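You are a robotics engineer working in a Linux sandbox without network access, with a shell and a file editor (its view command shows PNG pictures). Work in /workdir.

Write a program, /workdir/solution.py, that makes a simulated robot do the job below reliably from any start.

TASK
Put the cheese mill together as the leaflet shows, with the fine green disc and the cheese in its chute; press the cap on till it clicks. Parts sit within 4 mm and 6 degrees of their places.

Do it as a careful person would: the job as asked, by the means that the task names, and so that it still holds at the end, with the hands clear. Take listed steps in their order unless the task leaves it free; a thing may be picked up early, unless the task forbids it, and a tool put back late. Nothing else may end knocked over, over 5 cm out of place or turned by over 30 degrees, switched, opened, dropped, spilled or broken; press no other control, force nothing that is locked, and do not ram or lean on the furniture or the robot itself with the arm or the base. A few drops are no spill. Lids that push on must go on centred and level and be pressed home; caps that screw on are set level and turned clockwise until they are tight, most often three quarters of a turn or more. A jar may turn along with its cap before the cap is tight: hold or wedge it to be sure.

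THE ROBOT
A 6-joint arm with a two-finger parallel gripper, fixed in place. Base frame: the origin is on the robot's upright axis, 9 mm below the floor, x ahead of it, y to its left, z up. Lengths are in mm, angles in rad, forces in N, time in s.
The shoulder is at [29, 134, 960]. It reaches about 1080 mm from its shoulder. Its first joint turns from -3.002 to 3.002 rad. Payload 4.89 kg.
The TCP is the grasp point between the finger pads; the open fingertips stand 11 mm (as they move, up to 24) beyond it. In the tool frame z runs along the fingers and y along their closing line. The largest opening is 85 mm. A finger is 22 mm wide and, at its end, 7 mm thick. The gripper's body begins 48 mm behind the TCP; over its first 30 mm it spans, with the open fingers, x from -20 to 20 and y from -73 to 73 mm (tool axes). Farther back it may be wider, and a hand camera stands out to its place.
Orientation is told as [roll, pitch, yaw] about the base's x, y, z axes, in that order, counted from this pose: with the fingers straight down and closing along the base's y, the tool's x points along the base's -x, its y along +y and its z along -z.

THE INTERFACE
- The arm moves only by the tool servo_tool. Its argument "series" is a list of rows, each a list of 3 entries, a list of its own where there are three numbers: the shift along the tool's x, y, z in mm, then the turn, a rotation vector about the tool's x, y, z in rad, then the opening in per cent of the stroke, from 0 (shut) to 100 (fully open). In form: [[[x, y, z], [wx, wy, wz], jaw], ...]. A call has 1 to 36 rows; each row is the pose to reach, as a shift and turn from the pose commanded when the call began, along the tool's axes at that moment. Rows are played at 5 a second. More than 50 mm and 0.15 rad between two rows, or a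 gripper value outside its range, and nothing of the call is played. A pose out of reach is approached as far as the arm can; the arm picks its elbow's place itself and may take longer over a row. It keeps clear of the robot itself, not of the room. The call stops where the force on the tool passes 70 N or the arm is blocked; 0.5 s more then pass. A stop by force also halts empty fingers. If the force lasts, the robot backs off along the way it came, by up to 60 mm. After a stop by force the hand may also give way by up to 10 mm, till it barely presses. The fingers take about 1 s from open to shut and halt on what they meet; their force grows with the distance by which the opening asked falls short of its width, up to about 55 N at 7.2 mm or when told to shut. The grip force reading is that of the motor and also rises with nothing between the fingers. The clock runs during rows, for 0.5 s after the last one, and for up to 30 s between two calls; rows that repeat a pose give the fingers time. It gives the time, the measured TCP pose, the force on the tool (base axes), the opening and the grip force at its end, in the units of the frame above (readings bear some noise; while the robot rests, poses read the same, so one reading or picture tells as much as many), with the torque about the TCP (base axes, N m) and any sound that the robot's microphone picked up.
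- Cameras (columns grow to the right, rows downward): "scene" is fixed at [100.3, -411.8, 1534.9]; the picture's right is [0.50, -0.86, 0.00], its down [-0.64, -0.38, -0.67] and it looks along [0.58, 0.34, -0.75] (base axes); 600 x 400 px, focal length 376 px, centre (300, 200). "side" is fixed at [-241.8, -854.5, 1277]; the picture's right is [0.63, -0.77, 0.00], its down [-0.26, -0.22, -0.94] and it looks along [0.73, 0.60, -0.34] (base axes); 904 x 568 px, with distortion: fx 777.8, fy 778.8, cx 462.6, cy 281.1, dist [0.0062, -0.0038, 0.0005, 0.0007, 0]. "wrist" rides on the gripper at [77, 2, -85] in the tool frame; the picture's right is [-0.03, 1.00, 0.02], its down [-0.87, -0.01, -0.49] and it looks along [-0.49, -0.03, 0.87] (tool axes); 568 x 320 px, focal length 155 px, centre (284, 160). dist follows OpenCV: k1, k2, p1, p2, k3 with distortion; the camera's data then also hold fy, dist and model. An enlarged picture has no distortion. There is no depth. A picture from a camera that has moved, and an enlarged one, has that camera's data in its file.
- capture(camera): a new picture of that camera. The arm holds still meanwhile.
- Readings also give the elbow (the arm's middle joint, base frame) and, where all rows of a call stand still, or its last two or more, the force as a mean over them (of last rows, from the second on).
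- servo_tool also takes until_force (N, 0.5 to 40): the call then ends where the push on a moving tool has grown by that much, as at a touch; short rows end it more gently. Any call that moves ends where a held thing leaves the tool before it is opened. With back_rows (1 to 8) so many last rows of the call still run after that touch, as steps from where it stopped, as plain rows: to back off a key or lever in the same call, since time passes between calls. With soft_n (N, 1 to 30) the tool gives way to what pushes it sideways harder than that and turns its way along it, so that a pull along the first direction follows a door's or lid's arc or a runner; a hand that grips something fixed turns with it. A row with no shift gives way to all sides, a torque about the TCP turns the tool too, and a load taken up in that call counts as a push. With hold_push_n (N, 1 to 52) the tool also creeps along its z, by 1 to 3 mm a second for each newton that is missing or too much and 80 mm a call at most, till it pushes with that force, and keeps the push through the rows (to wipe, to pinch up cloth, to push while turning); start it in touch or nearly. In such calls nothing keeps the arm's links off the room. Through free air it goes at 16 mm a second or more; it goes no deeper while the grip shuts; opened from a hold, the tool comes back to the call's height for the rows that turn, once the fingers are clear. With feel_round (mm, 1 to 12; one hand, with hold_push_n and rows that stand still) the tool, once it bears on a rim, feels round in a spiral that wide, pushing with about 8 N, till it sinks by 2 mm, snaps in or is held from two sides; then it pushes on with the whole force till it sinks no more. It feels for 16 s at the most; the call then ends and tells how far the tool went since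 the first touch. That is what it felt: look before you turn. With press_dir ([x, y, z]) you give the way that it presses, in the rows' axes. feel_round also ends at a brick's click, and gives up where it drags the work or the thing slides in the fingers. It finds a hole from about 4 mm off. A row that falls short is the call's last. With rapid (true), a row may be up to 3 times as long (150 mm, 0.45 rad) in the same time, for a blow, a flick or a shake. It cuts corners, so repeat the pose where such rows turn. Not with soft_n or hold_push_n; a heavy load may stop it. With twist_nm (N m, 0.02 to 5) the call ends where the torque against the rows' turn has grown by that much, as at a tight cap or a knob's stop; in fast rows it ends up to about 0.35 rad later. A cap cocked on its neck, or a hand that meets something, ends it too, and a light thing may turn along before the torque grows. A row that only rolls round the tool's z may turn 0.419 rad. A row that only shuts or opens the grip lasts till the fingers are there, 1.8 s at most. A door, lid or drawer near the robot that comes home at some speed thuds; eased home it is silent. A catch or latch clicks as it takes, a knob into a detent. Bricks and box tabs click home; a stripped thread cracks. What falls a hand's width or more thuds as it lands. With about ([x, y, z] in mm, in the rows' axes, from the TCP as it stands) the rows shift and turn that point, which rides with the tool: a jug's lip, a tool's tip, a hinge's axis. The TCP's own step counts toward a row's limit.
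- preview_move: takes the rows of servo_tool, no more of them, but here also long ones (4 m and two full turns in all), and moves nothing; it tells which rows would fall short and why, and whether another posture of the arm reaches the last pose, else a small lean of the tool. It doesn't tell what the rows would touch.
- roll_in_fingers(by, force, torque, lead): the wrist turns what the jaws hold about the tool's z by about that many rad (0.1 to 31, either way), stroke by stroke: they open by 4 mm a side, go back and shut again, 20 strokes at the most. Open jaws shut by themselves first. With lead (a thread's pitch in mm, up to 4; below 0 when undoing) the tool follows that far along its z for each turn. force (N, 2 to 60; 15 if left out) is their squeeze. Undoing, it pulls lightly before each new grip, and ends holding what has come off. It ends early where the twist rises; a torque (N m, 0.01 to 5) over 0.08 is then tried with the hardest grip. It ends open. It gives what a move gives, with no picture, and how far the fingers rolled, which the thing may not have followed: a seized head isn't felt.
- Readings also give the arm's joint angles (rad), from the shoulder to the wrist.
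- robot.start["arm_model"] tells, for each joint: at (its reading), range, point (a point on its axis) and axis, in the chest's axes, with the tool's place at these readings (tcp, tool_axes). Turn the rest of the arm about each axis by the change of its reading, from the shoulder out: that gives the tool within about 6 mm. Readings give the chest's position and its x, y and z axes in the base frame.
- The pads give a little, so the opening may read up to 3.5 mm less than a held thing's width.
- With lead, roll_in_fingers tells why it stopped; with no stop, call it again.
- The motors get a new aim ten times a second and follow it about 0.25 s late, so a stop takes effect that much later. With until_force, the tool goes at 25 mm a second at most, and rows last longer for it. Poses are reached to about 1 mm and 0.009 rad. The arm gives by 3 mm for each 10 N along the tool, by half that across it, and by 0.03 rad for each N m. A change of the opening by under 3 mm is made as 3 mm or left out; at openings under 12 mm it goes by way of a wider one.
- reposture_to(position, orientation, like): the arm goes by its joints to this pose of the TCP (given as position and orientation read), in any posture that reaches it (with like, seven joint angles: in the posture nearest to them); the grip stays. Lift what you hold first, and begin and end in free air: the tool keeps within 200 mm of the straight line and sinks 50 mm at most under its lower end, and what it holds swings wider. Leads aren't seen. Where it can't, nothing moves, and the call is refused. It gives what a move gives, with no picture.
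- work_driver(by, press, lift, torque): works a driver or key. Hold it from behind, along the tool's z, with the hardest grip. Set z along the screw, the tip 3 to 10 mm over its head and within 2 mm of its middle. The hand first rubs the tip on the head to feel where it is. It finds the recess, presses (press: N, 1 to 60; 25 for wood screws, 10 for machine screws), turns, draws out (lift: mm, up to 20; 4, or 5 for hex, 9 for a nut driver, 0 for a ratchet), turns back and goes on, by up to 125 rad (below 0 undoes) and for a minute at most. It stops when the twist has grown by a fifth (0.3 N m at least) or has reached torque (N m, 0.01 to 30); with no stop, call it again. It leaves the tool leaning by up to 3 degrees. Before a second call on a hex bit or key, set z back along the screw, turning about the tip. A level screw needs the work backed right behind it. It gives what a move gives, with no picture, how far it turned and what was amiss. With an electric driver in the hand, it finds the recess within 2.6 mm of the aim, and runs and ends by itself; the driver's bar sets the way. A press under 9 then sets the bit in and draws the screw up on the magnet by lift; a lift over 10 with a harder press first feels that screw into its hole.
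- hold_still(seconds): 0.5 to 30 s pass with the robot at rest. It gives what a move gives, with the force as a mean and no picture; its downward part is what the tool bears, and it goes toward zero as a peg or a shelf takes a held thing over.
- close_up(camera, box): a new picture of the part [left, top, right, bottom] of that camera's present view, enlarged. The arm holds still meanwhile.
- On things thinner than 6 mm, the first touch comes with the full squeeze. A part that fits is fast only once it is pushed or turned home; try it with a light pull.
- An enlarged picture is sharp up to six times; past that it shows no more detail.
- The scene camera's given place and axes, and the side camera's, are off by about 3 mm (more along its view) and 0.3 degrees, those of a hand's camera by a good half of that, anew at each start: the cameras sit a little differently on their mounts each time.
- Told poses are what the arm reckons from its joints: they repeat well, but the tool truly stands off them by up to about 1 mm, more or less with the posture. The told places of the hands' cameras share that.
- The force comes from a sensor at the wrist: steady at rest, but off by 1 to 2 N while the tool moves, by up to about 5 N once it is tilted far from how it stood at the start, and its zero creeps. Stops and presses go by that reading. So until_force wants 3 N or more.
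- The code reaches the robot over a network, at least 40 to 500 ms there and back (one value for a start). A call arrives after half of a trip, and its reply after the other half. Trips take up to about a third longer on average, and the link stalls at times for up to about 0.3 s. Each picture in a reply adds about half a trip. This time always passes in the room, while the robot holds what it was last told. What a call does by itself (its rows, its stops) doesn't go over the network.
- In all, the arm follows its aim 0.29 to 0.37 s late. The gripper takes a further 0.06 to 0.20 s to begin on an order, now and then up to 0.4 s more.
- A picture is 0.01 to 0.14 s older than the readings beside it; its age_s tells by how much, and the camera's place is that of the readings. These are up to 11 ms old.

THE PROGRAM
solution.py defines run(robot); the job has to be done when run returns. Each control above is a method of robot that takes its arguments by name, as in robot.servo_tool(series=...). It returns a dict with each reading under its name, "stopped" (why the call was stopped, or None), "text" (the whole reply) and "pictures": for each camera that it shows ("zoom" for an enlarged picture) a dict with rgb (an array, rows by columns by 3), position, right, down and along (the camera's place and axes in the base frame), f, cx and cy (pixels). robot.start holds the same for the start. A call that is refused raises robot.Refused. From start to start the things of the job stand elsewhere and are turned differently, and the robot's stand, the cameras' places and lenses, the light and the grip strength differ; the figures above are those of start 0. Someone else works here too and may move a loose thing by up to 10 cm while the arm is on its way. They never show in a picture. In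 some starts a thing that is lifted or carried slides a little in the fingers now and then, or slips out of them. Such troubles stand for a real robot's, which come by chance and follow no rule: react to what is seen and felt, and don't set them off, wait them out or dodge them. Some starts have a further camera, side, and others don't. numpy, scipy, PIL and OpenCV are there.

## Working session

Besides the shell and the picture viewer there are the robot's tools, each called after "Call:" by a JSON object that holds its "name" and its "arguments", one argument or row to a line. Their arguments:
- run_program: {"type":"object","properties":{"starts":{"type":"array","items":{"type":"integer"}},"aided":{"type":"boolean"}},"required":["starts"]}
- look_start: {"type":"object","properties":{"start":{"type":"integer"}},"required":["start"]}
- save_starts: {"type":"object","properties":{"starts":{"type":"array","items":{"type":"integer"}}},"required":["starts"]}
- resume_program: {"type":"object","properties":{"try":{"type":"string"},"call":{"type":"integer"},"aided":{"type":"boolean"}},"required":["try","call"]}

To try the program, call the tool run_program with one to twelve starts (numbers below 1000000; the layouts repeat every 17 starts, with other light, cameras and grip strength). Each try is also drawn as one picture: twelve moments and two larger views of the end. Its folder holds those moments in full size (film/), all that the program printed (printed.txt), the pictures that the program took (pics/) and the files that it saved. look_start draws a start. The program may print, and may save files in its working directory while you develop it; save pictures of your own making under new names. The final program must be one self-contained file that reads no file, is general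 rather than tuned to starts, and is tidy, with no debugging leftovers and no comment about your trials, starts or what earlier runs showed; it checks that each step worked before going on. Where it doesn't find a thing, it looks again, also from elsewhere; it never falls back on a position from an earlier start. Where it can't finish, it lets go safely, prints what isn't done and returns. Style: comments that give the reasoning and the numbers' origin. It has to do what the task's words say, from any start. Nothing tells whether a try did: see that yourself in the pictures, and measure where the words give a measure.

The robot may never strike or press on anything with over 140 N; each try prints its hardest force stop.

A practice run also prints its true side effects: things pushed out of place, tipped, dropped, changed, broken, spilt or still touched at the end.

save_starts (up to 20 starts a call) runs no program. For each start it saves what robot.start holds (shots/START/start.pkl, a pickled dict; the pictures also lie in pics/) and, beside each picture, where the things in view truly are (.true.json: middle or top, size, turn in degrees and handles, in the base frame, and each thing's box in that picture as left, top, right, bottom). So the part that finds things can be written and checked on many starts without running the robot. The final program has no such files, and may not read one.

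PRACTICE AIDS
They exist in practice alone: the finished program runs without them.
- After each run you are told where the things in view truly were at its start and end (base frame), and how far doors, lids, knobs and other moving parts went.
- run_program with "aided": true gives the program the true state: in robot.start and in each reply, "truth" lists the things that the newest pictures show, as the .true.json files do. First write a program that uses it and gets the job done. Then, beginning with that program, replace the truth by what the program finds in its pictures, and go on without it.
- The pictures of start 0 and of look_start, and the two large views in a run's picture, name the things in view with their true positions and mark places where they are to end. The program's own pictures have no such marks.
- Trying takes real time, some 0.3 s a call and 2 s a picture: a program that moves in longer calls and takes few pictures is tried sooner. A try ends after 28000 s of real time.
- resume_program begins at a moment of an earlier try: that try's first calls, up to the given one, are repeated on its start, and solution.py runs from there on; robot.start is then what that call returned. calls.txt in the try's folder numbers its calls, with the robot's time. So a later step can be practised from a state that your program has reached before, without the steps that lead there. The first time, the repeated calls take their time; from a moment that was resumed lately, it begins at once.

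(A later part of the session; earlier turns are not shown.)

```bash
cd /workdir; python3 - <<'E'
from PIL import Image
a=[Image.open(f'/workdir/runs/026_start{s}/film.png').crop((0,0,1280,600)) for s in (132,135)]
M=Image.new('RGB',(1280,1200)); M.paste(a[0],(0,0)); M.paste(a[1],(0,600)); M.save('/tmp/s.png')
E
cmp solution.py runs/026_start135/solution.py && echo same; grep -n -i "truth\|pickle\|open(\|debug\|TODO\|trial\|start [0-9]" solution.py; python3 -m pyflakes solution.py 2>&1 | head; cat src/40_arm.py; grep -n "#" src/10_geom.py
```

```text
same
python3.13: No module named pyflakes
# ----------------------------------------------------------------------------------------------
# The arm and its hand
# ----------------------------------------------------------------------------------------------

DOWN = np.diag([-1.0, 1.0, -1.0, 1.0])     # the tool at orientation [0, 0, 0]
STROKE = 85.0


def tip_length(opening):
    """How far the fingertips stand beyond the TCP: they swing from 11 mm open to 24 mm shut."""
    return 24 - 13 * (max(opening - 10, 0) / 75) ** 2


@functools.cache
def hand_shape(opening):
    """What of the hand stands in its camera's way: the palm, the pads and their linkages."""
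    tip, gap = tip_length(opening), min(opening / 2, 8)
    pads = [Block(tip - 38, tip + 0.5, (11.6, 4.6), at=(0, side * (opening / 2 + 4))) for side in (-1, 1)]
    links = [Block(-60, tip - 37, (21, 35), at=(0, side * (gap + 35))) for side in (-1, 1)]
    return Shape(5, Block(-200, -52, (21, 75)), *pads, *links)


@functools.cache
def hand_hull(opening):
    """The room that the hand needs: pads, linkage, body, wrist, camera and the box opposite to it."""
    tip, half, body = tip_length(opening), opening / 2, 66 + 7 * (opening / STROKE) ** 2
    return Shape(5, Block(tip - 35, tip, (11, half + 8)), Block(tip - 45, tip - 35, (18, half + 20)),
                 Block(-48, tip - 45, (18, min(half + 42, body))), Block(-90, -48, (20, body)),
                 Round(-320, -90, 42), Block(-125, -78, (32, 15), at=(66, 0)),
                 Block(-120, -80, (12, 18), at=(-42, 0)))


def lean_of(tool):
    """The rotation vector that takes straight down into the fingers' direction."""
    axis = np.cross(-UP, tool[:3, 2])
    return axis * np.arctan2(length(axis), -tool[2, 2]) / max(length(axis), 1e-9)


def facing(tool):
    """The tool's yaw: the way from its camera to its fingers."""
    return yaw_of(tool @ DOWN)


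class Arm:
    """Moves the tool, keeps the latest readings, and tells from the arm's model what it can reach."""

    def __init__(self, robot):
        self.robot, self.clicked = robot, False
        self.read(robot.start)
        self.jaw = min(self.opening, STROKE)
        model = robot.start["arm_model"]
        point, across = np.array(model["point"]), np.array(model["axis"][1])
        self.pivot = point[0] + robot.start["chest position"]
        self.offset = (point[6] - point[0]) @ across
        self.links = sum(length(np.cross(point[b] - point[a], across)) for a, b in ((1, 3), (3, 4)))
        self.wrist_link, self.hand_link = abs(np.array(model["axis"])[5:] @ (model["tcp"] - point[5]))

    def read(self, reply):
        turn = Rotation.from_euler("xyz", reply["orientation"]).as_rotvec()
        self.tool = pose(reply["position"], turn) @ DOWN
        self.force = np.array(reply.get("mean force", reply["wrist_force"]), float)
        self.opening, self.reply = reply["opening"], reply
        self.clicked |= bool(re.search(r"^heard:.*(snap|click)", reply["text"], re.MULTILINE))

    def azimuth(self, point):
        """The first joint's angle with the wrist over a point."""
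        out = (np.asarray(point) - self.pivot)[:2]
        return bearing(out) - np.arcsin(min(1, self.offset / length(out)))

    def forearm(self, tool):
        """The level way that the arm points, the way of the wrist's first link, and where that begins."""
        wrist = apply(tool, (0, 0, -self.hand_link))
        ahead = heading(self.azimuth(wrist))
        link = UP * (tool[:3, 2] @ ahead) - ahead * tool[2, 2]
        return ahead, link, wrist - self.wrist_link * link / max(length(link), 1e-9)

    def reaches(self, tool, floor):
        """Whether a pose leaves the elbow bent, the wrist off its stops and the forearm over a floor."""
        ahead, link, end = self.forearm(tool)
        span = np.hypot((end - self.pivot) @ ahead, end[2] - self.pivot[2])
        last_joint = np.arctan2(link @ tool[:3, 1], -link @ tool[:3, 0])
        return 160 < span < self.links - 12 and abs(last_joint) < 2.85 and end[2] - 45 > floor

    def wrist(self, tool):
        """The ends of the two drums that make the wrist."""
        ahead, link, end = self.forearm(tool)
        return end - 60 * link, end + 60 * link, end, end + 190 * np.cross(ahead, UP)

    def between(self, start, goal, step):
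        """Poses along a straight line, rolling the way that keeps the wrist off its stop."""
        yaws = [self.azimuth(t[:3, 3]) + wrap(facing(t) - self.azimuth(t[:3, 3])) for t in (start, goal)]
        a, b = (np.r_[t[:3, 3], lean_of(t), yaw] for t, yaw in zip((start, goal), yaws))
        count = int(max(length(b[:3] - a[:3]) / step, length(b[3:] - a[3:]) / 0.11)) + 1
        return [pose(v[:3], v[3:6]) @ spin(v[6]) @ DOWN for v in np.linspace(a, b, count + 1)[1:]]

    def play(self, rows, **options):
        """Send poses, counted from the tool's own, with the opening that is set."""
        jaw = float(np.clip(100 * self.jaw / STROKE, 0, 100))
        series = [[row[:3, 3].tolist(), turn_of(row).tolist(), jaw] for row in rows]
        self.read(self.robot.servo_tool(series=series, **options))

    def move(self, *goals, steps=35, **options):
        """Go through the goals, each at its own mm per row; false if something stopped the tool."""
        path = [self.tool]
        for goal, step in zip(goals, np.broadcast_to(steps, len(goals))):
            path += self.between(path[-1], goal, step)
        while len(path) > 1:
            # A call takes 36 rows, and its rotation vectors step evenly only up to about 2 rad.
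            rows = [inv(path[0]) @ p for p in path[1:35]]
            rows = rows[:next((i for i, row in enumerate(rows) if length(turn_of(row)) > 2), None)]
            path = path[len(rows):]
            self.play(rows + rows[-1:] * (2 if len(path) == 1 else 0), **options)
            if self.reply["stopped"]:
                return False
        return True

    def settle(self, goal, point):
        """Bring a point of the tool to where the goal has it: one move alone ends up to 1 mm off."""
        for _ in range(4):
            miss = apply(goal, point) - apply(self.tool, point)
            if length(miss[:2]) < 0.35 and abs(miss[2]) < 0.7:
                return
            self.move(shift(*0.8 * miss) @ self.tool)

    def let_slip(self):
        return "left the tool" in (self.reply["stopped"] or "")

    def set_jaw(self, opening):
        self.jaw = opening
        self.play([np.eye(4)] * 4)


28:# ----------------------------------------------------------------------------------------------
29:# Poses: 4 x 4 matrices in the base frame
30:# ----------------------------------------------------------------------------------------------
110:# ----------------------------------------------------------------------------------------------
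111:# Shapes: unions of round and square solids, which give their edges and tell what they hide
112:# ----------------------------------------------------------------------------------------------
114:SKIN = 0.15     # solids hide only what lies this far behind their surface, so not their own edges
161:        # The sides show where the line of sight grazes the cone, prolonged to the eye's height.
196:        # Squared distance from the axis less squared radius is a parabola in t: try its vertex.
280:        # An edge is on the outline if the line of sight stays free beyond it, too.
```

View /tmp/s.png

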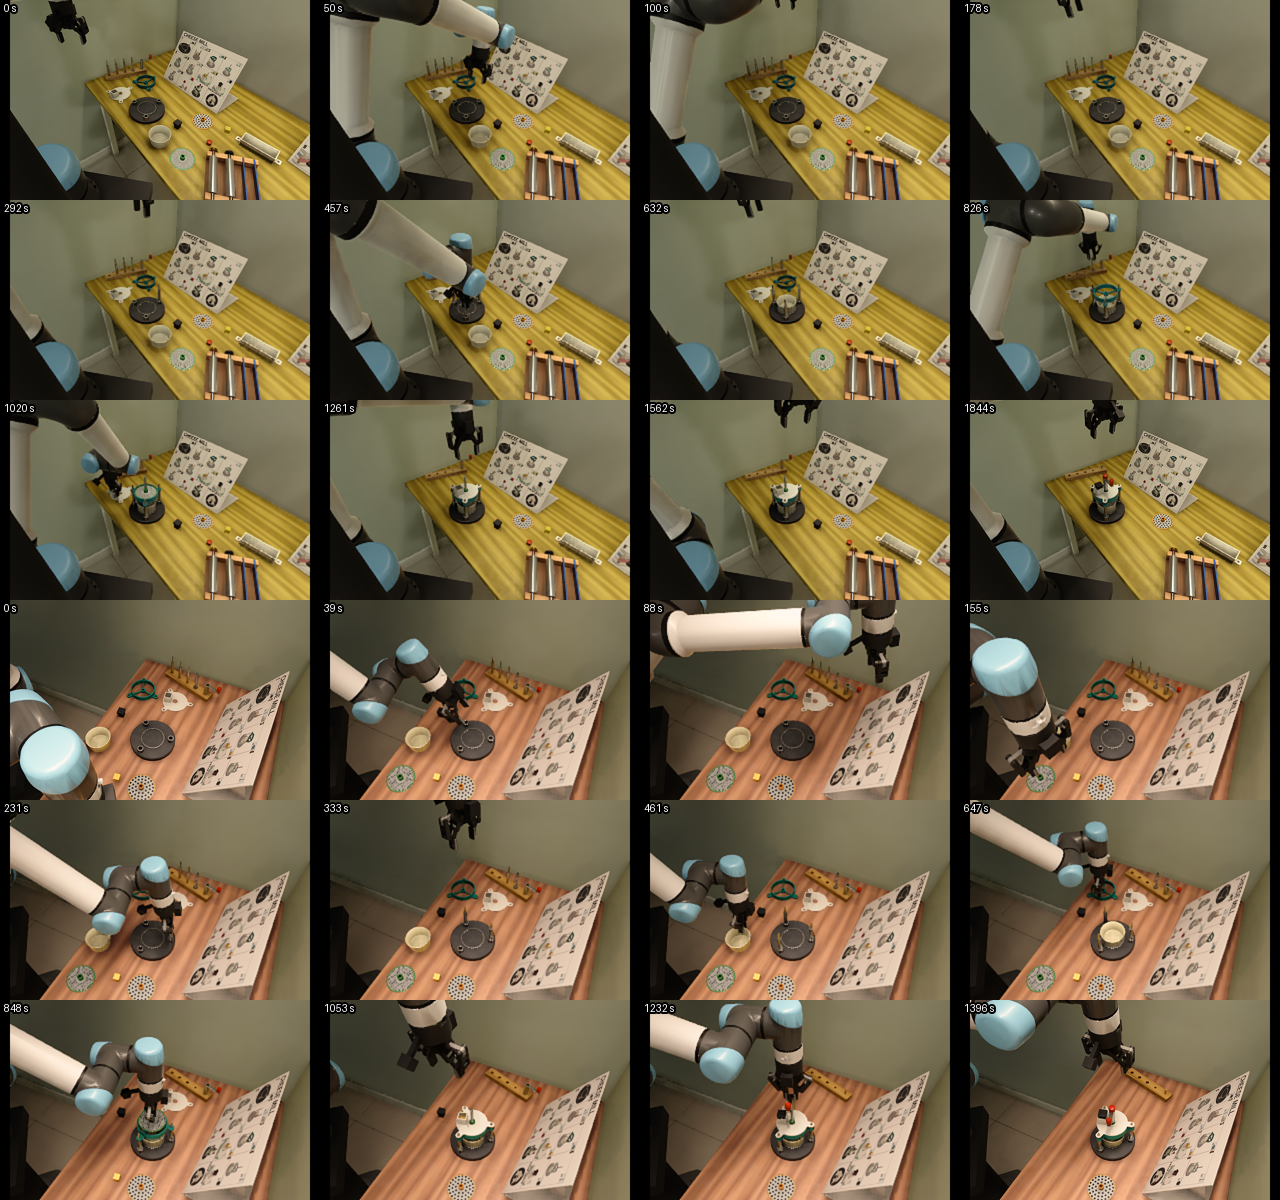

